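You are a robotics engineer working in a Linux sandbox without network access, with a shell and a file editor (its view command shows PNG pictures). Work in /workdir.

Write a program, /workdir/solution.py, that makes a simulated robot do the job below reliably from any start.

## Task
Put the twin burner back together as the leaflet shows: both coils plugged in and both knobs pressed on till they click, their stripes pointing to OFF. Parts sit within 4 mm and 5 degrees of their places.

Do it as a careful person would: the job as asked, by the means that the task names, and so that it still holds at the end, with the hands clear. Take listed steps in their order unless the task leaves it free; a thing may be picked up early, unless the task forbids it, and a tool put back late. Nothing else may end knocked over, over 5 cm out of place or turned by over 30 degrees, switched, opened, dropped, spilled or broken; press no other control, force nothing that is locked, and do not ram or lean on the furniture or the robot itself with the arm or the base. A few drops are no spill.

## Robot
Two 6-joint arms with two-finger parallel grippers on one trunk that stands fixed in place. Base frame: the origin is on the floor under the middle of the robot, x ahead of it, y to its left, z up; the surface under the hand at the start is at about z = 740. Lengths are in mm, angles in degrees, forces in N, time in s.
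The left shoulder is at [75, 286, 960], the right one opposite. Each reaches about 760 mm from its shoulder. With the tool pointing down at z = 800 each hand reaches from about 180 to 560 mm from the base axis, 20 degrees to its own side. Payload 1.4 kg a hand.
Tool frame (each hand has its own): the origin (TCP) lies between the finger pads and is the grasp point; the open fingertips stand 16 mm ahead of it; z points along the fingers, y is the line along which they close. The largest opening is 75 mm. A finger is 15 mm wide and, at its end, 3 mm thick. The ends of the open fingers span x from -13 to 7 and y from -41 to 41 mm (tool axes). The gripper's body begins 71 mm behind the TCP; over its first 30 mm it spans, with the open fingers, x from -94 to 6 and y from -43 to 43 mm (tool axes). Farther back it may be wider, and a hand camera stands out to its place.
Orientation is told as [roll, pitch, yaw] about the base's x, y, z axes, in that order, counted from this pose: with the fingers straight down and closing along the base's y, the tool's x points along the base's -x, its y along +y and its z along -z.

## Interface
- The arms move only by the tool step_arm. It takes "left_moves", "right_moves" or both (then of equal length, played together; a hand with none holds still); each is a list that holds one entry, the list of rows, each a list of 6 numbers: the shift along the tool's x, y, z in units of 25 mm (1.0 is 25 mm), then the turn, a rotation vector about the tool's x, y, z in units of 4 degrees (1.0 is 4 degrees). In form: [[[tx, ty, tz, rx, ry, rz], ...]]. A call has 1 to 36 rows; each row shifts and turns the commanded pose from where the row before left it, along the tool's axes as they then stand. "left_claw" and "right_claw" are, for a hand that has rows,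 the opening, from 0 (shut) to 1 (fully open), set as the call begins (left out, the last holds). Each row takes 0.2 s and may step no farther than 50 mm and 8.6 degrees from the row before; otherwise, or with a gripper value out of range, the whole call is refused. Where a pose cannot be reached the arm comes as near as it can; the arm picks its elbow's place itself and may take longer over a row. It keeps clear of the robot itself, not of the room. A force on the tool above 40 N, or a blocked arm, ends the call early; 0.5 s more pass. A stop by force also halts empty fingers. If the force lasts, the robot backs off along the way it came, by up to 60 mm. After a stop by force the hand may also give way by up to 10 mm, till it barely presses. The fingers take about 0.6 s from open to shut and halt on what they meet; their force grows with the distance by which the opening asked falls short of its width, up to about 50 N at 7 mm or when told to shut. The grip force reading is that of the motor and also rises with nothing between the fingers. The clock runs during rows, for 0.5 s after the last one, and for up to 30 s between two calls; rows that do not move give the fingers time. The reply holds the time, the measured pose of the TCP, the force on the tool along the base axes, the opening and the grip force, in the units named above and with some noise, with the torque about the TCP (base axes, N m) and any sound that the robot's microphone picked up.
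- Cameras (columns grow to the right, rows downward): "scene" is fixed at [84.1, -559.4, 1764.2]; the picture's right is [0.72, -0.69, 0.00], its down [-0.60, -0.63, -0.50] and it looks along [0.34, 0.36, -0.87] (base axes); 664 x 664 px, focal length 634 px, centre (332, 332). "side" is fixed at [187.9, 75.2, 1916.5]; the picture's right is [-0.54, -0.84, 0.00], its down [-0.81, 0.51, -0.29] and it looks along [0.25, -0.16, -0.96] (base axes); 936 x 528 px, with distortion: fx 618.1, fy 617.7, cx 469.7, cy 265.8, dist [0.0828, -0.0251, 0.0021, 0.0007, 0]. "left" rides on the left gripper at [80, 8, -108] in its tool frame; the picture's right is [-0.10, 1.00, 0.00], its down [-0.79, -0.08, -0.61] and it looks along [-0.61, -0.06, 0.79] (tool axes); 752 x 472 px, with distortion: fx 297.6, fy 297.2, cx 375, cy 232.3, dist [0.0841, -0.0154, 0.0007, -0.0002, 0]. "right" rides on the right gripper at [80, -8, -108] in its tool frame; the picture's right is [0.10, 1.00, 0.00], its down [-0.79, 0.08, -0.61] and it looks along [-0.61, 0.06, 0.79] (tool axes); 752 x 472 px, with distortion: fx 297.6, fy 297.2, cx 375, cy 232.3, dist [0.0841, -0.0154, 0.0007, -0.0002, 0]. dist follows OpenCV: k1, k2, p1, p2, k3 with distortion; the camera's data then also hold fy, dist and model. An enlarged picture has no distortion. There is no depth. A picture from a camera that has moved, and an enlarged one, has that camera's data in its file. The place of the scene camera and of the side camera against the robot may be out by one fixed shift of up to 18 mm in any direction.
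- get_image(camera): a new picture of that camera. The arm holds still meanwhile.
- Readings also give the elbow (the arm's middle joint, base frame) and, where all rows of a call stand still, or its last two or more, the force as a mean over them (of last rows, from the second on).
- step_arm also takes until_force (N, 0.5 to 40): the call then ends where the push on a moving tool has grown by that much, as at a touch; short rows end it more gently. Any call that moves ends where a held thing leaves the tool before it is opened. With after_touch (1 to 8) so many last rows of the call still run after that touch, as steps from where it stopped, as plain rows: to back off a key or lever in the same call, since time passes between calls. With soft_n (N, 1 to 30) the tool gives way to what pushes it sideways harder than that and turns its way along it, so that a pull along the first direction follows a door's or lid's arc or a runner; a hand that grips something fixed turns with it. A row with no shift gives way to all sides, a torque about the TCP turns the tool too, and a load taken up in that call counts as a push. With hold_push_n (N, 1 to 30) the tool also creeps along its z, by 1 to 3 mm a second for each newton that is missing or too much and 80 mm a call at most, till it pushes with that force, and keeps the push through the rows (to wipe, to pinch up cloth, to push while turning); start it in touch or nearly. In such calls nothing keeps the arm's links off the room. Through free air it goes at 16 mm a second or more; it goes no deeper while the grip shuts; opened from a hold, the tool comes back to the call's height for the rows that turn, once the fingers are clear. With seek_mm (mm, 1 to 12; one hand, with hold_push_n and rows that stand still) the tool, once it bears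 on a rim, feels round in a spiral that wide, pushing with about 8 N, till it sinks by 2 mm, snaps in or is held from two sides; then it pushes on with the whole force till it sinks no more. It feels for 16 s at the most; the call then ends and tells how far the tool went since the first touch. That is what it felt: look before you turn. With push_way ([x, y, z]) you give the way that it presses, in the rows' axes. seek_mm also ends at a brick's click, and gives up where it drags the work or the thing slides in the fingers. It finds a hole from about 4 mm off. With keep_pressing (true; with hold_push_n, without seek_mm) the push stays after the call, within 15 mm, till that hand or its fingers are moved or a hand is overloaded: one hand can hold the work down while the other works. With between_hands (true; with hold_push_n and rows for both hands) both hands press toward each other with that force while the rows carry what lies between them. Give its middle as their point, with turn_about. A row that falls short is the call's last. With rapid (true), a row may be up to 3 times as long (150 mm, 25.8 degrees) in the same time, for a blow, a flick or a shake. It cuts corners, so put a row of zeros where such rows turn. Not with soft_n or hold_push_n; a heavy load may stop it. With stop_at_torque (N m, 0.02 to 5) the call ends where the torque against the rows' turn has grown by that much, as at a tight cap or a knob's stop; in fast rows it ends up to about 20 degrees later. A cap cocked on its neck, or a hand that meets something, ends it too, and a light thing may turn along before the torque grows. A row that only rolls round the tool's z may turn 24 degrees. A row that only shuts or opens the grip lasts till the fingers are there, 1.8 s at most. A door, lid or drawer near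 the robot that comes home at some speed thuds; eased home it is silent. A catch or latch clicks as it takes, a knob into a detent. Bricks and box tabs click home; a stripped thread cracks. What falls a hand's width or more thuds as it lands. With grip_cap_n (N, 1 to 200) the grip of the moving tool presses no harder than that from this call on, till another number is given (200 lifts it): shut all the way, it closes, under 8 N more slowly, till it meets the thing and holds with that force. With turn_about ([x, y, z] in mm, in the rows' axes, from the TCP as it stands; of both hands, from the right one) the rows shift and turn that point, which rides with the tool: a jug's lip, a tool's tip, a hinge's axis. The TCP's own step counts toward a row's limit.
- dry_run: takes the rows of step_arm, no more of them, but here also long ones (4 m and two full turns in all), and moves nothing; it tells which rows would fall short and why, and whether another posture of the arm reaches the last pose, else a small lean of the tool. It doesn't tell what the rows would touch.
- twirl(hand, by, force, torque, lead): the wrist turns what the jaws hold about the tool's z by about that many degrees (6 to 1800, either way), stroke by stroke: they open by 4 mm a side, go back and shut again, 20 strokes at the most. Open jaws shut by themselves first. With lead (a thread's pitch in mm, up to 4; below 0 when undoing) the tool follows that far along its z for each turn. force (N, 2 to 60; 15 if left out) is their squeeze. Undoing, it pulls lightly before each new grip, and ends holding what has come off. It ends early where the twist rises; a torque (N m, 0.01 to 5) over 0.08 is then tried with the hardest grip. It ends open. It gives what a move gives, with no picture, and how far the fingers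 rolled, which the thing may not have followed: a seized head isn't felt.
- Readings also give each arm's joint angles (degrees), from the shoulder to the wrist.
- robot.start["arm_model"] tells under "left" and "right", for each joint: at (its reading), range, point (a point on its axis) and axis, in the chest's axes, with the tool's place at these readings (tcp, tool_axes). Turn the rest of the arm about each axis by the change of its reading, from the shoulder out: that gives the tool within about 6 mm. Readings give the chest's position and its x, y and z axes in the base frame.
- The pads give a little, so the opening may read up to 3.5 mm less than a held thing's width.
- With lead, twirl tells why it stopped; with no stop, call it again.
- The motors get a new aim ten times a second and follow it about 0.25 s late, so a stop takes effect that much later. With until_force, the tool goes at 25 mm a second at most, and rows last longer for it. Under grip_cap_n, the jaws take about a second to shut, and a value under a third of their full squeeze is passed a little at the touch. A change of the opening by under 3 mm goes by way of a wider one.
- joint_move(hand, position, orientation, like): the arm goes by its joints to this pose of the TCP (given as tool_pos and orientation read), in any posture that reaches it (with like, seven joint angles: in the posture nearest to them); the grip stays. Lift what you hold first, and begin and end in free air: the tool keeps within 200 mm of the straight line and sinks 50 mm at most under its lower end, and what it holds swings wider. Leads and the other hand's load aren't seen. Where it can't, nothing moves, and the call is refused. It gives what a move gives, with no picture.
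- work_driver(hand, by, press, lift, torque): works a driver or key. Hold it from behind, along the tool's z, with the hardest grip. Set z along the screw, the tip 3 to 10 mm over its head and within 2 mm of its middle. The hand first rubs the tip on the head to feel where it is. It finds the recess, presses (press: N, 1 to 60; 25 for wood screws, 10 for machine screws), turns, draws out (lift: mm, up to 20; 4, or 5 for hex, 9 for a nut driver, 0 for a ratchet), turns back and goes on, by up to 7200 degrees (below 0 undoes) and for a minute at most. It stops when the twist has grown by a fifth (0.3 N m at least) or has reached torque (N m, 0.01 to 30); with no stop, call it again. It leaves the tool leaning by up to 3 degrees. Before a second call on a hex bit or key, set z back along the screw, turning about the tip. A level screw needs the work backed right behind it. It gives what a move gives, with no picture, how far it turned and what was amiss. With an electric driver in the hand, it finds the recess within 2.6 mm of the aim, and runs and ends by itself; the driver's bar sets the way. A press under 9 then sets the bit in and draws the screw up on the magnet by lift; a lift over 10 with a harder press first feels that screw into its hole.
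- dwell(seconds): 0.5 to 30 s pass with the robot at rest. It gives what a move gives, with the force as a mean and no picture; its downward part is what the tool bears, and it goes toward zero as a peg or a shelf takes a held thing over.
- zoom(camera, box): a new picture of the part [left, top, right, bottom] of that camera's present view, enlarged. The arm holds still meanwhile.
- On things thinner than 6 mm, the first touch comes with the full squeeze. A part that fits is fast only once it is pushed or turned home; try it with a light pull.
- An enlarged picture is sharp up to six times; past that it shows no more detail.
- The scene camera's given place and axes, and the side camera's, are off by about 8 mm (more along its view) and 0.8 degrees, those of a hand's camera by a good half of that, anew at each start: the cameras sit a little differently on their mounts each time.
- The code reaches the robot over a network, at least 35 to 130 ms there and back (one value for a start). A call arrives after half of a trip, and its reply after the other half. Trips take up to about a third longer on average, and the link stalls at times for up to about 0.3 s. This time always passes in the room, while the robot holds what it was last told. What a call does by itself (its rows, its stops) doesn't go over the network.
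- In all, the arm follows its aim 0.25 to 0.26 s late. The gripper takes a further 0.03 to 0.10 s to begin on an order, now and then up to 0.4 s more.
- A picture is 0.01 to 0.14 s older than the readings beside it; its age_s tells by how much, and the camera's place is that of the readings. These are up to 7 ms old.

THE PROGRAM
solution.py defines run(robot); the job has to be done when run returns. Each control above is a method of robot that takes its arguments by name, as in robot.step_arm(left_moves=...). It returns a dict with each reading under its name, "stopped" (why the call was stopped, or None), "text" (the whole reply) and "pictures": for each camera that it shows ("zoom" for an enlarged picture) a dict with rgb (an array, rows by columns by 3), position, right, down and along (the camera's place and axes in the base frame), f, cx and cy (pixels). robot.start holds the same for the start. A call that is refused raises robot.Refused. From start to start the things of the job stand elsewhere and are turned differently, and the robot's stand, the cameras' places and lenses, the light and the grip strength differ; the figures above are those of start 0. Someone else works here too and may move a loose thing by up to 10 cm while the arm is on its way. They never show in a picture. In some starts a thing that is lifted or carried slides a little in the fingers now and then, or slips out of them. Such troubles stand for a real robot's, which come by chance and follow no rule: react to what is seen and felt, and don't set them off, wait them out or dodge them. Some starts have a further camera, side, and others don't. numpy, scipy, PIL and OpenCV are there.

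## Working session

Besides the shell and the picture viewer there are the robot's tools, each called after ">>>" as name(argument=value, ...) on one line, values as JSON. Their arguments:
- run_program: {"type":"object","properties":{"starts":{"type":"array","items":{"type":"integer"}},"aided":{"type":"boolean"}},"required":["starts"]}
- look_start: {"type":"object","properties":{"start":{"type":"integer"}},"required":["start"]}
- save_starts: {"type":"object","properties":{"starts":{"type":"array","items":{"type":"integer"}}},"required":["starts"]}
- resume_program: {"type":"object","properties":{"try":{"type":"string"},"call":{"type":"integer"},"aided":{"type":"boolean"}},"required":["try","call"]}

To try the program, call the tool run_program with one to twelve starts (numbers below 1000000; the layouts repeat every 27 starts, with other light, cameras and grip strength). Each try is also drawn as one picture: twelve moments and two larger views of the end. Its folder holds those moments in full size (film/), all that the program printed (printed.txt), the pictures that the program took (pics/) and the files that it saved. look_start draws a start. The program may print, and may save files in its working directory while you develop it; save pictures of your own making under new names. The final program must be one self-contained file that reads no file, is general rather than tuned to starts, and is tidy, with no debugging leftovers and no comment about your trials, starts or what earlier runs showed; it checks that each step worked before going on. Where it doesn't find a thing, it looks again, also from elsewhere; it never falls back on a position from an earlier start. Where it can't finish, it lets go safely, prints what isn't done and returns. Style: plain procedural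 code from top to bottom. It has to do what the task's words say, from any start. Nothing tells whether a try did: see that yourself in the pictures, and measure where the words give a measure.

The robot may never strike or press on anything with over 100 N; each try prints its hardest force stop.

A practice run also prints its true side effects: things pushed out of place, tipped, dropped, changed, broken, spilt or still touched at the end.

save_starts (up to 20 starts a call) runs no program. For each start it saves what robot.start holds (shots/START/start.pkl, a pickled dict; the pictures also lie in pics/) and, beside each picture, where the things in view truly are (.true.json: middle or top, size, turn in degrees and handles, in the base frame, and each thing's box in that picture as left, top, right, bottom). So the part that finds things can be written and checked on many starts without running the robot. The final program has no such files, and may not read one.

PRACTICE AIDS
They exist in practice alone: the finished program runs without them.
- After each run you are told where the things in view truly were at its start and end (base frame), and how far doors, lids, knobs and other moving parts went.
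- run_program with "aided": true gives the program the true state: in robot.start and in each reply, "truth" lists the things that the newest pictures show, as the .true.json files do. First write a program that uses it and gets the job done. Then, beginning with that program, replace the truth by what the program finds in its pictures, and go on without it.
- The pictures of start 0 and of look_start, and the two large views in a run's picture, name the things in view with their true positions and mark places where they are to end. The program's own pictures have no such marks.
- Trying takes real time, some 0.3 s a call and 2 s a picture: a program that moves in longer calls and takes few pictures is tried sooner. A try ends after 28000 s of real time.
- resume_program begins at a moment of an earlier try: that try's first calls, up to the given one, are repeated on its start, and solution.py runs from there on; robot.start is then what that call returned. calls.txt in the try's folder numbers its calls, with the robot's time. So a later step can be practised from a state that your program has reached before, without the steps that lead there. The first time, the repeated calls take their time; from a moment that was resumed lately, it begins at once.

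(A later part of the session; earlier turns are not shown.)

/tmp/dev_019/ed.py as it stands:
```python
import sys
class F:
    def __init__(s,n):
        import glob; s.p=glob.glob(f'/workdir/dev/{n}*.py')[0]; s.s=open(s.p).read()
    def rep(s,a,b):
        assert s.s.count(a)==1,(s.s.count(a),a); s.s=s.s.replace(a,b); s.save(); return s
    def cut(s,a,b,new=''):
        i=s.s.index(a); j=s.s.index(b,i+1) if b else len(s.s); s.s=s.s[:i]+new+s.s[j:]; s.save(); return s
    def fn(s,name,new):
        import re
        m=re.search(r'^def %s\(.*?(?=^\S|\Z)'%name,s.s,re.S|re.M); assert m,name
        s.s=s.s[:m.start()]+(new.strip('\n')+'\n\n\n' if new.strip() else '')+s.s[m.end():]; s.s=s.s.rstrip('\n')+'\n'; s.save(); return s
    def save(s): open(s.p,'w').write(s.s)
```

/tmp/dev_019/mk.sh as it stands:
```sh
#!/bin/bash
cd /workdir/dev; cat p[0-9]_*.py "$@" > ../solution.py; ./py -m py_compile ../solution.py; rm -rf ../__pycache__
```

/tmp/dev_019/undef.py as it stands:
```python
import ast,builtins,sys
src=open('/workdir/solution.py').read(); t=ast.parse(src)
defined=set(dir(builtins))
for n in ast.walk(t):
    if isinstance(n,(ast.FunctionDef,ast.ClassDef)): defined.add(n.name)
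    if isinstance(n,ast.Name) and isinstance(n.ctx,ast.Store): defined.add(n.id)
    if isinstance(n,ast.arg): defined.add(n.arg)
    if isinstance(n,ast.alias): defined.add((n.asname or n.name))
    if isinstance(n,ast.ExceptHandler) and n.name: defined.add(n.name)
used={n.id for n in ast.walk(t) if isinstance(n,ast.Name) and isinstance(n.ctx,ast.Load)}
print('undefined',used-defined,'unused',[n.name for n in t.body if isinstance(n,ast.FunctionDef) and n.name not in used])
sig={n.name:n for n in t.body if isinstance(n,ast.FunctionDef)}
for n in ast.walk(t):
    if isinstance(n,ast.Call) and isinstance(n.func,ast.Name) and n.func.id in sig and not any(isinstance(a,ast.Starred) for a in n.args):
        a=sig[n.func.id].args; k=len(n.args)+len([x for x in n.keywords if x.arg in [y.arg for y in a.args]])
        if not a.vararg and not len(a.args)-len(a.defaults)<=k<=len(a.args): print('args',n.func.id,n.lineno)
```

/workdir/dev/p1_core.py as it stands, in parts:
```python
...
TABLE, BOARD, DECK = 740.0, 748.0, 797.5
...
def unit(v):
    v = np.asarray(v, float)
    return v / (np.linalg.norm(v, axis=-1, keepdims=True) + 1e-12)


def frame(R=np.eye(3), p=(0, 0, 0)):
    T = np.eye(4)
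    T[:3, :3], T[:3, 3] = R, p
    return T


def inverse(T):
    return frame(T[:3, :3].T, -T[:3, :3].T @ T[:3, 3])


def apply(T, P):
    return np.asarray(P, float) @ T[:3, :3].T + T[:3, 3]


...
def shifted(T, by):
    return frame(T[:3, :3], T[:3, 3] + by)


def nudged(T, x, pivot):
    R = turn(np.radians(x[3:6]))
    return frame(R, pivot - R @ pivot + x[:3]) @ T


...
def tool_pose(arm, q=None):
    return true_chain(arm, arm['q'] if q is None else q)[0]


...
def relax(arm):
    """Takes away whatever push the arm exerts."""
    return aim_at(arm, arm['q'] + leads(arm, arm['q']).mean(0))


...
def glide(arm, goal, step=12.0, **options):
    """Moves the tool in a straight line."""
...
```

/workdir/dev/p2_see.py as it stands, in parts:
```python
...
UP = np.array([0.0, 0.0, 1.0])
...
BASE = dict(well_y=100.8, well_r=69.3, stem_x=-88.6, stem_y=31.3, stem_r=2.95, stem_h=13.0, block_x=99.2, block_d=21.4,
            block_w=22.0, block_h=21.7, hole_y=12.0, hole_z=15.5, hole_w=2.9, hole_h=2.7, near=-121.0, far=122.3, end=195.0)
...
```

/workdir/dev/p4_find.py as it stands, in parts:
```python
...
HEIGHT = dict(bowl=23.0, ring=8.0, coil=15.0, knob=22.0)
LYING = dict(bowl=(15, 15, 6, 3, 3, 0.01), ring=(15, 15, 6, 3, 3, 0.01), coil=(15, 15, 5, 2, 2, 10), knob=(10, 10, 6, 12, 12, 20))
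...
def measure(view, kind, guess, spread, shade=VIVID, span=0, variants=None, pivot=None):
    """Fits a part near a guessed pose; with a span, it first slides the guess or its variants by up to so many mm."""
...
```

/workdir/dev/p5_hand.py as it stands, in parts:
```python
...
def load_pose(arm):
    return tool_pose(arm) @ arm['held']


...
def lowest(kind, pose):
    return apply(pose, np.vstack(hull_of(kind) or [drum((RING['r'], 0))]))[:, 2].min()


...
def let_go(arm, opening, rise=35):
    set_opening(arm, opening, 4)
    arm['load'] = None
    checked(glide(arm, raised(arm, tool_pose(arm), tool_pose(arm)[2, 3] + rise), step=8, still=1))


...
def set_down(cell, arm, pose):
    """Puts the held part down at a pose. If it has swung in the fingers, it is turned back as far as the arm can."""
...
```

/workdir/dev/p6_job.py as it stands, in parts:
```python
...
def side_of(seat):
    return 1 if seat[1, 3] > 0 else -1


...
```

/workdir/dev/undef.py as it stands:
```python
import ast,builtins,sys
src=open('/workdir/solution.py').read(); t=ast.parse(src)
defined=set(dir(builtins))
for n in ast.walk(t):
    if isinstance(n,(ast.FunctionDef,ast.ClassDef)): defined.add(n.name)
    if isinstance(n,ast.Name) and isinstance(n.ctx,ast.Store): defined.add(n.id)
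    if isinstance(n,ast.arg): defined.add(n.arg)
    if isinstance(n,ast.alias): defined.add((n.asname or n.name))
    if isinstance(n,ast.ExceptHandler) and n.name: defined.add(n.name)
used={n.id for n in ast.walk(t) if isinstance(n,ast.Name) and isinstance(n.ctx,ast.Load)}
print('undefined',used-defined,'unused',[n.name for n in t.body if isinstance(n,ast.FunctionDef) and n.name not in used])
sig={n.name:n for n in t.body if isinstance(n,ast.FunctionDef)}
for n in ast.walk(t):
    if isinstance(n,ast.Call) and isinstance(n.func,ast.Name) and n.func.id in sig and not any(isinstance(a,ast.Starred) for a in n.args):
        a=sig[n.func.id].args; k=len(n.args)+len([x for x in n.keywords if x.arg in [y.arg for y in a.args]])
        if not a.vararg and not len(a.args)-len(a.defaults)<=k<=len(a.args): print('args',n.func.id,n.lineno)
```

```bash
cd /workdir/dev; ./py - <<'E'
from ed import F
f=F('p5')
f.rep("arm.update(load=kind, held=held, origin=pose, grip=grip)","arm.update(load=kind, held=held, origin=pose, first_hold=held)")
f.rep('''def set_down(cell, arm, pose):
    """Puts the held part down at a pose. If it has swung in the fingers, it is turned back as far as the arm can."""''','''def set_down(cell, arm, pose, grip):
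    """Puts the held part down at a pose. If it has swung away from the planned grip, it is turned back as far as the arm can."""''')
f.rep("pose @ arm['grip'], share","pose @ grip, share")
f=F('p6')
f.rep("set_down(cell, arm, frame(rest[:3, :3], spot))","set_down(cell, arm, frame(rest[:3, :3], spot), grip)")
f.fn('put_back','''def over_burner(cell, place):
    x, y, _ = apply(inverse(cell['base']), place)
    return abs(x) < BASE['far'] and abs(y) < BASE['end']


def put_back(cell, arm):
    """Sets the held part down where it was picked up; failing that, on what lies under it."""
    try:
        set_down(cell, arm, arm['origin'], inverse(arm['first_hold']))
    except Failure:
        if arm['load']:
            ground = DECK + 8 if over_burner(cell, load_pose(arm)[:3, 3]) else BOARD
            glide(arm, shifted(tool_pose(arm), UP * min(0, ground - lowest(arm['load'], load_pose(arm)))), step=4, free=False)
            relax(arm)
            cell['last seen'] = [(arm, load_pose(arm)[:3, 3])]
            let_go(arm, arm['width'] + 14)
''')
f.rep('''            x, y, _ = apply(inverse(cell['base']), place)
            over, side = abs(x) < BASE['far'] and abs(y) < BASE['end'], 1 if y > 0 else -1
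''','''            over, side = over_burner(cell, place), side_of(inverse(cell['base']) @ frame(p=place))
''')
E
./mk.sh d0_log.py; ./py undef.py; sleep 200; cat /tmp/bash_jobs.1000/9ec764646811/stdout | tail -150
```

```text
undefined set() unused ['truth_of']
452
real [  1   0   0   5  21  38  37 104  74  58]
false [10 12 19 32 38  1  0  0  1  1]
17:16 98 R sp6 0.69>0.73 tilt 0>1 yaw 0>1 [ 2. -2. -1.]
17:19 99 R sp3 0.66>0.76 tilt 1>1 yaw 1>-1 [-0. -0.  0.]
17:5 115 R sp10 0.54>0.66 tilt 2>2 yaw -3>-3 [-0. -1. -2.]
17:9 102 R sp10 0.68>0.72 tilt 1>2 yaw -3>-2 [ 0. -0. -2.]
19:10 142 R sp10 0.72>0.76 tilt 1>1 yaw 1>1 [ 1.  0. -4.]
19:10 143 R sp10 0.68>0.72 tilt 1>2 yaw 1>1 [-0. -0. -0.]
19:10 156 R sp10 0.62>0.66 tilt 17>20 yaw 4>2 [  6. -10.  -7.]
19:10 158 R sp10 0.45>0.64 tilt 23>21 yaw -1>1 [ 7. -2. -7.]
19:10 159 R sp10 0.48>0.48 tilt 7>7 yaw -174>-174 [0. 0. 0.]
19:10 161 R sp10 0.45>0.51 tilt 6>6 yaw -175>-174 [ 0.  0. -0.]
19:10 164 R sp10 0.56>0.64 tilt 16>24 yaw 4>3 [-6.  2.  4.]
19:10 166 R sp10 0.60>0.65 tilt 17>20 yaw 4>2 [  5. -10.  -7.]
19:10 172 R sp10 0.59>0.74 tilt 8>9 yaw -7>-1 [ 5.  2. -6.]
19:10 182 R sp10 0.65>0.76 tilt 10>15 yaw -3>5 [ 5. -1. -6.]
19:10 184 R sp10 0.51>0.64 tilt 10>16 yaw 2>2 [-0. -0. -0.]
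19:10 185 R sp6 0.50>0.59 tilt 15>24 yaw 7>5 [-8.  1.  4.]
19:10 186 R sp10 0.52>0.52 tilt 6>6 yaw -166>-166 [0. 0. 0.]
19:10 188 R sp10 0.44>0.54 tilt 4>8 yaw -4>-6 [-0.  0. -1.]
19:10 191 R sp10 0.46>0.55 tilt 17>23 yaw 8>2 [ 1. -2. -3.]
19:10 193 R sp10 0.66>0.69 tilt 17>18 yaw 4>6 [-4.  7.  5.]
19:10 195 R sp10 0.57>0.67 tilt 15>22 yaw 4>3 [-3.  1. -1.]
19:10 197 R sp4 0.58>0.58 tilt 20>20 yaw 2>2 [0. 0. 0.]
19:10 199 R sp10 0.52>0.52 tilt 9>9 yaw 37>37 [0. 0. 0.]
19:10 201 R sp10 0.40>0.48 tilt 6>9 yaw -178>-171 [-3.  0.  1.]
19:10 207 R sp10 0.53>0.72 tilt 25>23 yaw 7>1 [ 10.   1. -11.]
19:10 208 R sp6 0.61>0.67 tilt 25>13 yaw 6>7 [ 9.  1. -6.]
19:10 209 R sp4 0.51>0.66 tilt 25>16 yaw 7>3 [ 9.  2. -4.]
19:10 214 R sp10 0.57>0.63 tilt 10>6 yaw 6>-3 [ 4. -1. -2.]
19:10 220 R sp10 0.57>0.66 tilt 9>17 yaw 6>1 [ 2. -0. -5.]
19:10 223 R sp10 0.53>0.53 tilt 14>14 yaw 4>4 [0. 0. 0.]
19:10 227 R sp10 0.48>0.59 tilt 13>13 yaw 5>2 [ 2.  0. -1.]
19:10 228 R sp10 0.57>0.66 tilt 10>18 yaw 6>1 [ 2. -0. -4.]
19:10 230 R sp10 0.44>0.64 tilt 5>17 yaw 6>1 [ 2. -0. -6.]
19:10 236 R sp10 0.51>0.54 tilt 11>14 yaw 5>9 [ 2.  1. -2.]
19:10 237 R sp6 0.55>0.77 tilt 14>13 yaw 6>6 [ 1.  1. -1.]
19:11 95 R sp10 0.65>0.75 tilt 1>1 yaw 0>0 [ 0.  0. -1.]
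19:12 100 R sp10 0.70>0.78 tilt 1>4 yaw 0>-0 [-1.  0.  5.]
19:12 101 R sp10 0.67>0.71 tilt 1>1 yaw 0>0 [ 0. -0. -0.]
19:2 123 R sp10 0.43>0.79 tilt 2>3 yaw -7>-1 [-2.  0.  3.]
19:28 102 R sp10 0.36>0.45 tilt 7>8 yaw 127>124 [11. -6. -8.]
19:28 117 R sp10 0.47>0.47 tilt 6>6 yaw -110>-110 [0. 0. 0.]
19:28 121 R sp10 0.53>0.53 tilt 7>7 yaw -62>-62 [0. 0. 0.]
19:28 123 R sp10 0.42>0.42 tilt 5>5 yaw -104>-104 [0. 0. 0.]
19:28 126 R sp10 0.52>0.52 tilt 5>5 yaw -66>-66 [0. 0. 0.]
19:28 132 R sp10 0.50>0.50 tilt 5>5 yaw -75>-75 [0. 0. 0.]
19:28 142 R sp10 0.37>0.37 tilt 7>7 yaw -64>-64 [0. 0. 0.]
19:28 146 R sp10 0.52>0.52 tilt 8>8 yaw 145>145 [0. 0. 0.]
19:28 148 R sp10 0.42>0.42 tilt 3>3 yaw -81>-81 [0. 0. 0.]
19:28 151 R sp10 0.57>0.57 tilt 5>5 yaw -65>-65 [0. 0. 0.]
19:28 157 R sp10 0.50>0.50 tilt 5>5 yaw -76>-76 [0. 0. 0.]
19:28 167 R sp10 0.36>0.40 tilt 4>6 yaw -71>-74 [ 8. -4. -6.]
19:28 171 R sp10 0.51>0.55 tilt 8>10 yaw 145>152 [ 6.  1. -5.]
19:28 173 R sp10 0.42>0.42 tilt 4>4 yaw -104>-104 [0. 0. 0.]
19:28 176 R sp10 0.52>0.52 tilt 5>5 yaw -66>-66 [0. 0. 0.]
19:28 182 R sp10 0.50>0.50 tilt 4>4 yaw -77>-77 [0. 0. 0.]
19:28 192 R sp10 0.37>0.42 tilt 5>6 yaw -86>-92 [ 8. -4. -6.]
19:28 196 R sp10 0.54>0.54 tilt 7>7 yaw 145>145 [0. 0. 0.]
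19:28 198 R sp10 0.39>0.39 tilt 3>3 yaw -80>-80 [0. 0. 0.]
19:28 201 R sp10 0.55>0.55 tilt 5>5 yaw -65>-65 [0. 0. 0.]
19:28 207 R sp10 0.48>0.48 tilt 5>5 yaw -75>-75 [0. 0. 0.]
19:28 217 R sp10 0.44>0.49 tilt 7>7 yaw -112>-117 [ 5. -2. -4.]
19:28 221 R sp10 0.52>0.52 tilt 9>9 yaw 155>155 [0. 0. 0.]
19:28 223 R sp10 0.42>0.42 tilt 6>6 yaw -105>-105 [0. 0. 0.]
19:28 226 R sp10 0.52>0.52 tilt 5>5 yaw -65>-65 [0. 0. 0.]
19:28 232 R sp10 0.50>0.50 tilt 5>5 yaw -77>-77 [0. 0. 0.]
19:28 242 R sp10 0.45>0.49 tilt 7>7 yaw -110>-117 [ 5. -2. -4.]
19:28 246 R sp10 0.54>0.57 tilt 9>11 yaw 153>156 [ 5.  2. -5.]
19:28 248 R sp10 0.41>0.53 tilt 4>5 yaw -109>-113 [ 14. -11.  -9.]
19:28 251 R sp10 0.51>0.54 tilt 5>8 yaw -65>-58 [ 3.  4. -2.]
19:28 257 R sp10 0.50>0.50 tilt 5>5 yaw -76>-76 [0. 0. 0.]
19:28 267 R sp10 0.44>0.49 tilt 7>7 yaw -112>-119 [ 5. -2. -4.]
19:28 271 R sp10 0.55>0.55 tilt 8>8 yaw 146>146 [0. 0. 0.]
19:28 273 R sp10 0.42>0.42 tilt 3>3 yaw -81>-81 [0. 0. 0.]
19:28 276 R sp10 0.51>0.51 tilt 5>5 yaw -65>-65 [0. 0. 0.]
19:28 283 R sp10 0.48>0.48 tilt 5>5 yaw -76>-76 [0. 0. 0.]
19:3 107 R sp6 0.57>0.68 tilt 5>7 yaw 1>1 [ 2.  5. -6.]
19:3 133 R sp3 0.56>0.68 tilt 0>4 yaw 4>5 [ 2. -5. -3.]
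19:3 137 R sp10 0.70>0.74 tilt 1>2 yaw 1>1 [ 0. -0. -1.]
19:4 101 R sp10 0.71>0.76 tilt 1>1 yaw 1>1 [ 0.  0. -1.]
19:8 116 R sp10 0.61>0.72 tilt 2>2 yaw 2>2 [-0. -0.  0.]
669.4393684864044
```

```bash
cd /workdir/dev; ./py - <<'E'
from ed import F
f=F('p4')
f.rep('''def is_good(found, kind):''','''def measure_loose(view, kind, guess, spread, shade, span, variants=None):
    """A loose knob may lie on a board's edge: where it fits poorly, it is also tried nearer, farther and tilted."""
    found = measure(view, kind, guess, spread, shade, span, variants)
    for depth, roll, pitch in 2 * [(8, 0, 0), (-8, 0, 0), (0, 12, 0), (0, -12, 0), (0, 0, 12), (0, 0, -12)]:
        if kind == 'knob' and 0.35 < found['share'] < 0.68:
            middle = apply(found['pose'], UP * HEIGHT[kind] / 2)
            start = nudged(found['pose'], np.r_[depth * unit(middle - view['pose'][:3, 3]), roll, pitch, 0], middle)
            other = measure(view, kind, start, spread, shade, 4)
            found = other if other['share'] > found['share'] + 0.04 else found
    return found


def is_good(found, kind):''')
f.rep("    found = measure(view, kind, guess, LYING[kind], shade, 16, variants)","    found = measure_loose(view, kind, guess, LYING[kind], shade, 16, variants)")
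f=F('p5')
f.rep("    found = measure(view, kind, pose, spread, shade, span)","    found = measure_loose(view, kind, pose, spread, shade, span)")
f.rep("        found = measure(view, kind, pose, 2 * spread, shade, 10)","        found = measure_loose(view, kind, pose, 2 * spread, shade, 10)")
E
./mk.sh d0_log.py; ./py undef.py; rm -rf /tmp/dev_020; cp -r /workdir/dev /tmp/dev_020
```

```text
undefined set() unused ['truth_of']
```

>>> run_program(starts=[28,55,6,10,37,13,15,17,18], aided=true)

```text
start 28: the program ran to its end; ended at 618 s after 395 calls; force stops 0; side effects: none; picture: runs/020_start28/film.png
truly, at the start (base frame, mm): twin burner base middle [364.0, -96.0, 775.0], turned -92.0 degrees; drip bowl middle [337.0, 263.0, 759.0], turned -12.0 degrees; trim ring middle [567.0, 333.0, 752.0], turned 78.0 degrees; drip bowl middle [319.0, -479.0, 759.0], turned 59.0 degrees; trim ring middle [651.0, -504.0, 751.0], turned 8.0 degrees; heating coil middle [646.0, 37.0, 755.0], turned -90.0 degrees; heat knob middle [490.0, -431.0, 759.0], turned -58.0 degrees; heating coil middle [646.0, -217.0, 755.0], turned -90.0 degrees; heat knob middle [728.0, -72.0, 759.0], turned 110.0 degrees; red cutting board middle [470.0, 273.0, 744.0], turned -88.0 degrees; green cutting board middle [478.0, -454.0, 744.0], turned -95.0 degrees
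truly, at the end (base frame, mm): twin burner base middle [364.0, -96.0, 775.0], turned -92.0 degrees; drip bowl middle [367.0, 5.0, 789.0], turned -34.0 degrees; trim ring middle [368.0, 5.0, 802.0], turned 81.0 degrees; drip bowl middle [361.0, -197.0, 789.0], turned 99.0 degrees; trim ring middle [362.0, -197.0, 802.0], turned -10.0 degrees; heating coil middle [382.0, 4.0, 814.0], turned -92.0 degrees; heat knob middle [276.0, -62.0, 810.0], turned -92.0 degrees; heating coil middle [376.0, -196.0, 814.0], turned -92.0 degrees; heat knob middle [274.0, -124.0, 810.0], turned -93.0 degrees; green cutting board middle [478.0, -454.0, 744.0], turned -95.0 degrees; red cutting board middle [470.0, 274.0, 744.0], turned -88.0 degrees
bowl the bowl is not where it was seen 34
The burner is together.

start 55: the program ran to its end; ended at 555 s after 314 calls; force stops 0; side effects: none; picture: runs/020_start55/film.png
truly, at the start (base frame, mm): twin burner base middle [364.0, -96.0, 775.0], turned -92.0 degrees; drip bowl middle [337.0, 263.0, 759.0], turned -12.0 degrees; trim ring middle [567.0, 333.0, 752.0], turned 78.0 degrees; drip bowl middle [319.0, -479.0, 759.0], turned 59.0 degrees; trim ring middle [651.0, -504.0, 751.0], turned 8.0 degrees; heating coil middle [646.0, 37.0, 755.0], turned -90.0 degrees; heat knob middle [490.0, -431.0, 759.0], turned -58.0 degrees; heating coil middle [646.0, -217.0, 755.0], turned -90.0 degrees; heat knob middle [728.0, -72.0, 759.0], turned 110.0 degrees; green cutting board middle [478.0, -454.0, 744.0], turned -95.0 degrees; red cutting board middle [470.0, 273.0, 744.0], turned -88.0 degrees; yellow cutting board middle [650.0, -90.0, 744.0], turned -90.0 degrees
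truly, at the end (base frame, mm): twin burner base middle [364.0, -96.0, 775.0], turned -92.0 degrees; drip bowl middle [367.0, 4.0, 789.0], turned -14.0 degrees; trim ring middle [367.0, 4.0, 802.0], turned 83.0 degrees; drip bowl middle [360.0, -195.0, 789.0], turned 101.0 degrees; trim ring middle [649.0, -506.0, 751.0], turned 12.0 degrees; heating coil middle [646.0, 37.0, 755.0], turned -90.0 degrees; heat knob middle [490.0, -431.0, 759.0], turned -58.0 degrees; heating coil middle [646.0, -217.0, 755.0], turned -90.0 degrees; heat knob middle [728.0, -72.0, 759.0], turned 110.0 degrees; green cutting board middle [478.0, -454.0, 744.0], turned -95.0 degrees; red cutting board middle [470.0, 273.0, 744.0], turned -88.0 degrees
ring the ring is not where it was seen 131
ring no ring was found within reach 164
ring no ring was found within reach 192
ring no ring was found within reach 221
ring the ring is not where it was seen 246
ring the ring is not where it was seen 277
ring no ring was found within reach 310
Not done: right ring, left coil, right coil, left knob, right knob (no ring was found within reach).

start 6: the program ran to its end; ended at 518 s after 339 calls; force stops 0; side effects: none; picture: runs/020_start6/film.png
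truly, at the start (base frame, mm): twin burner base middle [307.0, -40.0, 775.0], turned -90.0 degrees; drip bowl middle [244.0, 379.0, 759.0], turned -9.0 degrees; trim ring middle [521.0, 355.0, 752.0], turned 18.0 degrees; drip bowl middle [261.0, -406.0, 759.0], turned -95.0 degrees; trim ring middle [464.0, -462.0, 752.0], turned -110.0 degrees; heating coil middle [546.0, 87.0, 755.0], turned -90.0 degrees; heat knob middle [491.0, -52.0, 759.0], turned -4.0 degrees; heating coil middle [546.0, -167.0, 755.0], turned -90.0 degrees; heat knob middle [546.0, -47.0, 759.0], turned 106.0 degrees; red cutting board middle [384.0, 297.0, 744.0], turned -94.0 degrees; yellow cutting board middle [550.0, -40.0, 744.0], turned -90.0 degrees; green cutting board middle [365.0, -416.0, 744.0], turned -95.0 degrees
truly, at the end (base frame, mm): twin burner base middle [307.0, -40.0, 775.0], turned -90.0 degrees; drip bowl middle [306.0, 59.0, 789.0], turned -67.0 degrees; trim ring middle [307.0, 58.0, 802.0], turned -8.0 degrees; drip bowl middle [306.0, -141.0, 789.0], turned -49.0 degrees; trim ring middle [308.0, -141.0, 802.0], turned -79.0 degrees; heating coil middle [322.0, 60.0, 814.0], turned -90.0 degrees; heat knob middle [218.0, -71.0, 810.0], turned -91.0 degrees; heating coil middle [322.0, -140.0, 814.0], turned -90.0 degrees; heat knob middle [218.0, -9.0, 810.0], turned -89.0 degrees; green cutting board middle [365.0, -416.0, 744.0], turned -95.0 degrees; red cutting board middle [383.0, 297.0, 744.0], turned -94.0 degrees; grater crank middle [456.0, -645.0, 752.0], turned 162.0 degrees; grater housing middle [570.0, -660.0, 816.0], turned -90.0 degrees
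The burner is together.

start 10: the program ran to its end; ended at 584 s after 381 calls; force stops 0; side effects: none; picture: runs/020_start10/film.png
truly, at the start (base frame, mm): twin burner base middle [357.0, 60.0, 775.0], turned -90.0 degrees; drip bowl middle [273.0, 420.0, 759.0], turned 102.0 degrees; trim ring middle [509.0, 495.0, 752.0], turned -98.0 degrees; drip bowl middle [278.0, -325.0, 759.0], turned -149.0 degrees; trim ring middle [563.0, -370.0, 751.0], turned 72.0 degrees; heating coil middle [596.0, 187.0, 755.0], turned -90.0 degrees; heat knob middle [602.0, 76.0, 759.0], turned -71.0 degrees; heating coil middle [596.0, -67.0, 755.0], turned -90.0 degrees; heat knob middle [620.0, -234.0, 757.0], turned 170.0 degrees; red cutting board middle [403.0, 405.0, 744.0], turned -92.0 degrees; green cutting board middle [410.0, -313.0, 744.0], turned -93.0 degrees; grater crank middle [506.0, -545.0, 752.0], turned 162.0 degrees; grater housing middle [620.0, -560.0, 816.0], turned -90.0 degrees
truly, at the end (base frame, mm): twin burner base middle [357.0, 60.0, 775.0], turned -90.0 degrees; drip bowl middle [356.0, 160.0, 789.0], turned 58.0 degrees; trim ring middle [357.0, 160.0, 802.0], turned -97.0 degrees; drip bowl middle [356.0, -41.0, 789.0], turned -132.0 degrees; trim ring middle [356.0, -42.0, 802.0], turned 44.0 degrees; heating coil middle [372.0, 160.0, 814.0], turned -90.0 degrees; heat knob middle [268.0, 91.0, 810.0], turned -89.0 degrees; heating coil middle [372.0, -40.0, 814.0], turned -90.0 degrees; heat knob middle [268.0, 29.0, 810.0], turned -91.0 degrees; red cutting board middle [404.0, 408.0, 744.0], turned -92.0 degrees; green cutting board middle [411.0, -313.0, 744.0], turned -93.0 degrees; grater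 crank middle [506.0, -545.0, 752.0], turned 162.0 degrees; grater housing middle [620.0, -560.0, 816.0], turned -90.0 degrees
The burner is together.

start 37: the program ran to its end; ended at 591 s after 383 calls; force stops 0; side effects: none; picture: runs/020_start37/film.png
truly, at the start (base frame, mm): twin burner base middle [357.0, 60.0, 775.0], turned -90.0 degrees; drip bowl middle [273.0, 420.0, 759.0], turned 102.0 degrees; trim ring middle [509.0, 495.0, 752.0], turned -98.0 degrees; drip bowl middle [278.0, -325.0, 759.0], turned -149.0 degrees; trim ring middle [563.0, -370.0, 751.0], turned 72.0 degrees; heating coil middle [596.0, 187.0, 755.0], turned -90.0 degrees; heat knob middle [602.0, 76.0, 759.0], turned -71.0 degrees; heating coil middle [596.0, -67.0, 755.0], turned -90.0 degrees; heat knob middle [620.0, -234.0, 757.0], turned 170.0 degrees; red cutting board middle [403.0, 405.0, 744.0], turned -92.0 degrees; green cutting board middle [410.0, -313.0, 744.0], turned -93.0 degrees; yellow cutting board middle [600.0, 60.0, 744.0], turned -90.0 degrees
truly, at the end (base frame, mm): twin burner base middle [357.0, 60.0, 775.0], turned -90.0 degrees; drip bowl middle [356.0, 161.0, 789.0], turned 59.0 degrees; trim ring middle [356.0, 161.0, 802.0], turned -99.0 degrees; drip bowl middle [357.0, -41.0, 789.0], turned -130.0 degrees; trim ring middle [356.0, -40.0, 802.0], turned 44.0 degrees; heating coil middle [372.0, 160.0, 814.0], turned -90.0 degrees; heat knob middle [268.0, 91.0, 810.0], turned -91.0 degrees; heating coil middle [372.0, -40.0, 814.0], turned -90.0 degrees; heat knob middle [268.0, 29.0, 810.0], turned -90.0 degrees; red cutting board middle [404.0, 407.0, 744.0], turned -92.0 degrees; green cutting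 board middle [411.0, -311.0, 744.0], turned -92.0 degrees; grater crank middle [506.0, -545.0, 752.0], turned 162.0 degrees; grater housing middle [620.0, -560.0, 816.0], turned -90.0 degrees
The burner is together.

start 13: the program ran to its end; ended at 621 s after 395 calls; force stops 0; side effects: none; picture: runs/020_start13/film.png
truly, at the start (base frame, mm): twin burner base middle [357.0, -40.0, 775.0], turned -90.0 degrees; drip bowl middle [308.0, 402.0, 759.0], turned 172.0 degrees; trim ring middle [578.0, 382.0, 751.0], turned -68.0 degrees; drip bowl middle [309.0, -444.0, 759.0], turned -74.0 degrees; trim ring middle [587.0, -466.0, 751.0], turned 85.0 degrees; heating coil middle [596.0, 87.0, 755.0], turned -90.0 degrees; heat knob middle [519.0, -40.0, 759.0], turned -28.0 degrees; heating coil middle [596.0, -167.0, 755.0], turned -90.0 degrees; heat knob middle [594.0, -66.0, 759.0], turned 4.0 degrees; green cutting board middle [433.0, -402.0, 744.0], turned -95.0 degrees; red cutting board middle [435.0, 311.0, 744.0], turned -90.0 degrees; yellow cutting board middle [600.0, -40.0, 744.0], turned -90.0 degrees
truly, at the end (base frame, mm): twin burner base middle [357.0, -40.0, 775.0], turned -90.0 degrees; drip bowl middle [356.0, 60.0, 789.0], turned 128.0 degrees; trim ring middle [357.0, 62.0, 802.0], turned -36.0 degrees; drip bowl middle [357.0, -141.0, 789.0], turned -42.0 degrees; trim ring middle [357.0, -140.0, 802.0], turned -158.0 degrees; heating coil middle [372.0, 60.0, 814.0], turned -90.0 degrees; heat knob middle [521.0, -33.0, 759.0], turned -28.0 degrees; heating coil middle [372.0, -140.0, 814.0], turned -90.0 degrees; heat knob middle [596.0, -59.0, 759.0], turned 3.0 degrees; green cutting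 board middle [433.0, -402.0, 744.0], turned -95.0 degrees; red cutting board middle [435.0, 311.0, 744.0], turned -90.0 degrees; grater crank middle [506.0, -645.0, 752.0], turned 162.0 degrees
bowl the bowl is not where it was seen 65
knob the knob is not where it was seen 283
knob the knob is not where it was seen 300
knob the knob is not where it was seen 317
knob the knob is not where it was seen 334
knob the knob is not where it was seen 351
knob the knob is not where it was seen 369
knob the knob is not where it was seen 388
Not done: left knob, right knob (the knob is not where it was seen).

start 15: the program ran to its end; ended at 571 s after 373 calls; force stops 0; side effects: none; picture: runs/020_start15/film.png
truly, at the start (base frame, mm): twin burner base middle [357.0, -40.0, 775.0], turned -90.0 degrees; drip bowl middle [299.0, 307.0, 759.0], turned 171.0 degrees; trim ring middle [587.0, 378.0, 750.0], turned -121.0 degrees; drip bowl middle [311.0, -397.0, 759.0], turned 107.0 degrees; trim ring middle [514.0, -444.0, 752.0], turned -5.0 degrees; heating coil middle [596.0, 87.0, 755.0], turned -90.0 degrees; heat knob middle [573.0, -25.0, 759.0], turned 60.0 degrees; heating coil middle [596.0, -167.0, 755.0], turned -90.0 degrees; heat knob middle [672.0, -30.0, 759.0], turned -117.0 degrees; green cutting board middle [407.0, -370.0, 744.0], turned -91.0 degrees; red cutting board middle [436.0, 300.0, 744.0], turned -89.0 degrees; yellow cutting board middle [600.0, -40.0, 744.0], turned -90.0 degrees
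truly, at the end (base frame, mm): twin burner base middle [357.0, -40.0, 775.0], turned -90.0 degrees; drip bowl middle [357.0, 60.0, 789.0], turned 156.0 degrees; trim ring middle [357.0, 60.0, 802.0], turned 146.0 degrees; drip bowl middle [356.0, -141.0, 789.0], turned 151.0 degrees; trim ring middle [356.0, -141.0, 802.0], turned 10.0 degrees; heating coil middle [372.0, 60.0, 814.0], turned -90.0 degrees; heat knob middle [268.0, -71.0, 810.0], turned -91.0 degrees; heating coil middle [372.0, -140.0, 814.0], turned -90.0 degrees; heat knob middle [268.0, -9.0, 810.0], turned -91.0 degrees; green cutting board middle [408.0, -370.0, 744.0], turned -91.0 degrees; red cutting board middle [436.0, 300.0, 744.0], turned -89.0 degrees; grater crank middle [506.0, -645.0, 752.0], turned 162.0 degrees; grater housing middle [620.0, -660.0, 816.0], turned -90.0 degrees
The burner is together.

start 17: the program ran to its end; ended at 598 s after 394 calls; force stops 0; side effects: none; picture: runs/020_start17/film.png
truly, at the start (base frame, mm): twin burner base middle [357.0, -40.0, 775.0], turned -90.0 degrees; drip bowl middle [285.0, 379.0, 759.0], turned 3.0 degrees; trim ring middle [521.0, 396.0, 752.0], turned 36.0 degrees; drip bowl middle [288.0, -361.0, 759.0], turned 117.0 degrees; trim ring middle [597.0, -365.0, 752.0], turned -80.0 degrees; heating coil middle [596.0, 87.0, 755.0], turned -90.0 degrees; heat knob middle [542.0, -51.0, 759.0], turned 96.0 degrees; heating coil middle [596.0, -167.0, 755.0], turned -90.0 degrees; heat knob middle [659.0, -63.0, 759.0], turned 79.0 degrees; red cutting board middle [427.0, 300.0, 744.0], turned -88.0 degrees; green cutting board middle [431.0, -370.0, 744.0], turned -89.0 degrees; yellow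 cutting board middle [600.0, -40.0, 744.0], turned -90.0 degrees
truly, at the end (base frame, mm): twin burner base middle [357.0, -40.0, 775.0], turned -90.0 degrees; drip bowl middle [357.0, 61.0, 789.0], turned -25.0 degrees; trim ring middle [358.0, 62.0, 802.0], turned 21.0 degrees; drip bowl middle [356.0, -140.0, 789.0], turned 148.0 degrees; trim ring middle [357.0, -141.0, 802.0], turned -123.0 degrees; heating coil middle [372.0, 60.0, 814.0], turned -90.0 degrees; heat knob middle [268.0, -71.0, 810.0], turned -91.0 degrees; heating coil middle [372.0, -140.0, 814.0], turned -90.0 degrees; heat knob middle [268.0, -9.0, 810.0], turned -91.0 degrees; green cutting board middle [431.0, -370.0, 744.0], turned -89.0 degrees; red cutting board middle [427.0, 300.0, 744.0], turned -88.0 degrees; grater crank middle [506.0, -645.0, 752.0], turned 162.0 degrees; grater housing middle [620.0, -660.0, 816.0], turned -90.0 degrees
coil the coil is not where it was seen 155
The burner is together.

start 18: the program ran to its end; ended at 609 s after 383 calls; force stops 0; side effects: none; picture: runs/020_start18/film.png
truly, at the start (base frame, mm): twin burner base middle [307.0, -90.0, 775.0], turned -90.0 degrees; drip bowl middle [270.0, 223.0, 759.0], turned -171.0 degrees; trim ring middle [519.0, 263.0, 752.0], turned -178.0 degrees; drip bowl middle [265.0, -528.0, 759.0], turned 25.0 degrees; trim ring middle [498.0, -480.0, 752.0], turned -3.0 degrees; heating coil middle [546.0, 37.0, 755.0], turned -90.0 degrees; heat knob middle [525.0, -90.0, 759.0], turned -125.0 degrees; heating coil middle [546.0, -217.0, 755.0], turned -90.0 degrees; heat knob middle [589.0, -109.0, 759.0], turned 110.0 degrees; green cutting board middle [363.0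, -461.0, 744.0], turned -84.0 degrees; red cutting board middle [381.0, 256.0, 744.0], turned -87.0 degrees; yellow cutting board middle [550.0, -90.0, 744.0], turned -90.0 degrees
truly, at the end (base frame, mm): twin burner base middle [307.0, -90.0, 775.0], turned -90.0 degrees; drip bowl middle [306.0, 11.0, 789.0], turned -171.0 degrees; trim ring middle [306.0, 11.0, 802.0], turned 166.0 degrees; drip bowl middle [306.0, -191.0, 789.0], turned 83.0 degrees; trim ring middle [307.0, -191.0, 802.0], turned 10.0 degrees; heating coil middle [322.0, 10.0, 814.0], turned -90.0 degrees; heat knob middle [218.0, -121.0, 810.0], turned -89.0 degrees; heating coil middle [322.0, -190.0, 814.0], turned -90.0 degrees; heat knob middle [218.0, -59.0, 810.0], turned -91.0 degrees; green cutting board middle [363.0, -461.0, 744.0], turned -84.0 degrees; red cutting board middle [381.0, 256.0, 744.0], turned -87.0 degrees; grater crank middle [456.0, -695.0, 752.0], turned 162.0 degrees; grater housing middle [570.0, -710.0, 816.0], turned -90.0 degrees
bowl the bowl is not where it was seen 34
The burner is together.
```

```bash
cd /workdir/dev; ./py tl.py 020_start55 118 166 F 2>&1 | cut -c1-210 | head -120
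```

```text
118   view 43 l f675
118     fit find_laid 0.84 119 [368.8   4.3 798.7] yaw -2.3 tilt 0.4 d [-0.6  0.2  1.5 -0.2 -0.4 -0. ]
118     fit find_laid 1.00 48 [368.7   4.4 777.4] yaw -2.3 tilt 0.1 d [ 0.4  0.3  0.  -0.  -0.  -0. ]
118 MSG inspect ring 1 0.8 [ 0.  -0.1  1.5 -0.2 -0.5  0. ]
118 STATE n3 [364.41 -96.77 796.74] -2.3089719256845536
119     {} w 0.0 F [7.7, 2.4, 2.0]  []
119 192 play swing l [289.2 399.5 957.4] err [-0.8 -0.5 -2.6  0.   0.5 -0.3]
120     {'right_claw': 0.0} w 0.0 F [-11.98, 2.95, -4.57]  []
120 195 play swing r [ 466.5 -419.1  966.8] err [ 2.1  0.8 -3.8  0.2  0.3 -0.1]
121   view 44 r f298
122   view 45 r f1167
122     fit measure 0.42 48 [ 644.5 -511.8  742. ] yaw -0.0 tilt 1.6 d [-2.2  0.8  1.7 -0.   1.6 -0. ]
122     fit measure 0.44 48 [ 650.3 -517.   734.3] yaw 0.0 tilt 0.5 d [-2.5  0.7  2.2  0.4  0.3 -0. ]
122     fit measure 0.50 57 [ 638.4 -506.9  750.7] yaw 0.0 tilt 2.7 d [-1.3  0.5  3.   1.1  2.4  0. ]
122     fit measure 0.52 59 [ 638.3 -506.8  750.9] yaw 0.0 tilt 2.7 d [ 6.3 -3.5 -3.6  1.1  2.5  0. ]
123     {'right_claw': 0.48} w 35.8 F [-15.4, 6.9, -2.4]  []
123 201 play swing r [ 571.8 -439.2  850.9] err [-1.2  0.5 -2.6  0.3  0.7 -0.6]
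124     {'right_claw': 0.48} w 35.8 F [-2.95, 1.7, 1.64]  []
124 202 play glide r [ 576.6 -440.5  806.2] err [ -4.2   1.4 -10.1   0.7   1.4   0. ]
125   view 46 r f575
125     fit measure 0.60 62 [ 639.7 -512.2  750. ] yaw 0.1 tilt 4.1 d [-0.6 -1.   0.6  1.4  0.8 -0. ]
126     {} w 35.8 F [-14.05, 5.38, 0.46]  []
126 205 play glide r [ 589.8 -449.6  789.5] err [ 0.6 -0.   3.1  0.1 -0.1 -0.2]
127   view 47 r f564
127     fit measure 0.59 55 [ 640.  -512.8  748.7] yaw 0.1 tilt 4.3 d [ 0.3 -0.6 -1.3  0.   0.2  0. ]
128     {} w 35.8 F [-3.53, 2.19, 2.2]  []
128 206 play settle r [ 588.  -449.2  784.6] err [ 0.3  0.3  3.7  0.1 -0.2  0. ]
129     {} w 36.0 F [5.82, -2.03, 7.75]  []
129 208 play glide r [ 586.3 -449.3  774.1] err [-3.2  0.9  5.2  0.4  0.7 -0.3]
130     {} w 35.9 F [-5.82, 2.91, 7.77]  []
130 209 play glide r [ 586.3 -449.5  773.9] err [-3.2  0.7  6.5  0.3  0.7 -0.3]
131   view 48 r f520
131     fit measure 0.20 17 [ 640.4 -513.3  749.1] yaw 0.1 tilt 4.2 d [ 0.4 -0.5  0.4  0.  -0.2 -0. ]
131     fit measure 0.35 26 [ 645.7 -521.   749. ] yaw 0.1 tilt 3.8 d [ 0.3 -0.8  0.2 -0.2 -0.5 -0. ]
131 MSG FAIL ring the ring is not where it was seen
132     {} w 0.0 F [6.37, 1.55, 1.72]  []
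133     {} w 36.0 F [-6.89, 3.32, 6.91]  []
134     {'right_claw': 0.6666666666666666} w 49.8 F [-1.24, 0.57, 0.42]  []
135     {} w 49.8 F [17.3, -5.7, -1.1]  []
135 216 play glide r [ 571.5 -446.6  807.2] err [-0.3 -4.  -3.9 -1.1  0.2  0.3]
136     {} w 49.8 F [-0.2, 0.6, -3.8]  []
136 217 play glide r [ 563.5 -445.1  855.1] err [ 1.7 -1.2  1.6 -0.1 -0.5 -0.1]
137     {'right_claw': 0.0} w 0.1 F [-9.42, 3.13, -0.7]  []
137 220 play swing r [ 578.6 -482.2  883.2] err [ 0.9 -1.6 -0.8 -0.2 -0.2 -0.1]
138   view 49 r f679
138     fit measure 0.86 124 [ 637.3 -515.   748.1] yaw 0.1 tilt 5.3 d [ 3.2 -1.7  0.9  1.9  4.9 -0. ]
138     fit measure 0.60 87 [ 636.3 -514.3  748.2] yaw 0.0 tilt 4.2 d [-5.6  1.5  6.9  1.1  4.   0. ]
138     fit measure 0.30 43 [ 647.1 -513.5  735.7] yaw 0.0 tilt 1.1 d [-2.6  0.7  2.3  0.3  1.1  0. ]
139   view 50 r f298
140   view 51 r f689
140     fit measure 0.57 82 [ 635.9 -515.   748.3] yaw 0.1 tilt 4.2 d [ 2.1 -1.3  1.8  2.1  3.6 -0. ]
140     fit measure 0.31 45 [ 647.3 -513.6  735.5] yaw 0.0 tilt 0.9 d [-1.8  0.3  2.9  0.2  0.9  0. ]
140     fit measure 0.58 84 [ 635.9 -515.   748.3] yaw 0.1 tilt 4.2 d [-4.2  3.9  8.4  2.1  3.6 -0. ]
140     fit measure 0.58 84 [ 635.9 -514.4  748.4] yaw 0.1 tilt 4.2 d [ 9.6 -3.9 -4.1  1.5  3.9  0. ]
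141     {'right_claw': 0.0} w 0.1 F [11.7, -3.94, 3.88]  []
141 229 play swing r [ 463.1 -418.9  968.7] err [-1.3  1.1 -1.8  0.4  0.4  0.1]
142   view 52 r f298
143   view 53 r f1186
143     fit measure 0.37 39 [ 650.8 -520.4  733.3] yaw 0.0 tilt 1.0 d [-0.9  0.4  1.7  0.8  0.6  0. ]
143     fit measure 0.42 45 [ 644.  -514.8  742.1] yaw 0.0 tilt 2.2 d [-1.8  0.5  2.   0.6  2.1 -0. ]
143     fit measure 0.50 55 [ 638.1 -510.   750.4] yaw 0.0 tilt 3.3 d [-0.3  0.4  3.4  1.4  3.  -0. ]
143     fit measure 0.44 50 [ 634.7 -507.9  752.1] yaw 0.0 tilt 1.9 d [ 4.  -1.4 -2.   0.1  1.9  0. ]
144     {} w 0.1 F [6.5, -0.8, 1.9]  []
144 234 play swing r [ 286.6 -396.6  957.7] err [-3.4  3.4 -2.3  0.2  0.8 -0.1]
145     {'left_claw': 0.0} w 0.0 F [-12.43, 0.66, -4.42]  []
145 236 play swing l [470.6 301.5 954.8] err [-0.6 -2.1 -1.4 -0.2  0.4 -0.1]
146   view 54 l f298
147     {} w 0.0 F [7.4, 1.6, 2.3]  []
147 239 play swing l [289.5 399.7 959.1] err [-0.5 -0.3 -0.9  0.2  0.4 -0.1]
148     {'right_claw': 0.0} w 0.1 F [-6.56, 4.39, -3.91]  []
148 241 play swing r [ 277.6 -435.2  982. ] err [-1.3  0.3 -2.1  0.2  0.2 -0.1]
149   view 55 r f298
150     {'left_claw': 0.0} w 0.0 F [-8.2, 1.19, -2.92]  []
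150 244 play swing l [295.9 304.3 967.2] err [-0.9 -1.4 -0.  -0.   0.4  0.2]
151   view 56 l f298
152     {} w 0.0 F [8.0, 1.4, 2.5]  []
152 246 play swing l [289.1 398.7 957.1] err [-0.9 -1.3 -2.9  0.   0.7 -0.3]
153     {'right_claw': 0.0} w 0.1 F [-11.68, -3.5, -3.79]  []
153 249 play swing r [ 488.7 -176.8  961.5] err [ 2.2  2.1 -2.9 -0.1  0.2  0.3]
154   view 57 r f298
155     {} w 0.1 F [7.6, -0.9, 1.9]  []
155 253 play swing r [ 287.1 -399.8  959.3] err [-2.9  0.2 -0.7  0.1  0.2 -0.1]
156     {'left_claw': 0.0} w 0.0 F [-12.56, 7.72, -4.7]  []
156 257 play swing l [489.   58.1 943.9] err [-2.  -3.9 -0.7  0.   0.3 -0.2]
157   view 58 l f298
158     {} w 0.0 F [8.4, 1.6, 2.5]  []
158 261 play swing l [291.7 398.5 958.4] err [ 1.7 -1.5 -1.6 -0.1  0.3 -0.3]
159     {'right_claw': 0.0} w 0.1 F [-7.15, -4.2, -3.91]  []
159 264 play swing r [ 298.2 -194.7  981.4] err [-0.3  1.5 -1.   0.5  0.6  0.1]
160   view 59 r f298
161   view 60 r f975
161     fit measure 0.53 46 [ 660.8 -516.8  733.5] yaw 0.0 tilt 2.5 d [2.  0.5 0.4 1.2 2.2 0. ]
161     fit measure 0.36 31 [ 637.6 -504.8  747. ] yaw -0.0 tilt 0.6 d [ 0.3 -0.6 -0.7  0.6 -0.3  0. ]
161     fit measure 0.38 33 [ 647.4 -509.5  739.9] yaw -0.0 tilt 0.7 d [ 0.6 -0.9 -0.5  0.1 -0.7  0. ]
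161     fit measure 0.40 34 [ 629.4 -501.   753.2] yaw 0.0 tilt 0.9 d [ 1.5  0.4 -1.3  0.9  0.2  0. ]
162     {} w 0.1 F [8.6, -1.2, 2.0]  []
162 269 play swing r [ 285.5 -399.2  957.5] err [-4.5  0.8 -2.5 -0.1  0.4 -0.2]
163     {'left_claw': 0.0} w 0.0 F [-7.78, 8.37, -4.24]  []
163 272 play swing l [306.4  59.8 963.7] err [-1.2 -3.7 -2.3 -0.6  0.8  0. ]
164   view 61 l f298
164 MSG FAIL ring no ring was found within reach
165     {} w 0.0 F [-7.67, 8.54, -4.07]  []
166     {} w 0.1 F [6.6, -1.37, 1.89]  []
```

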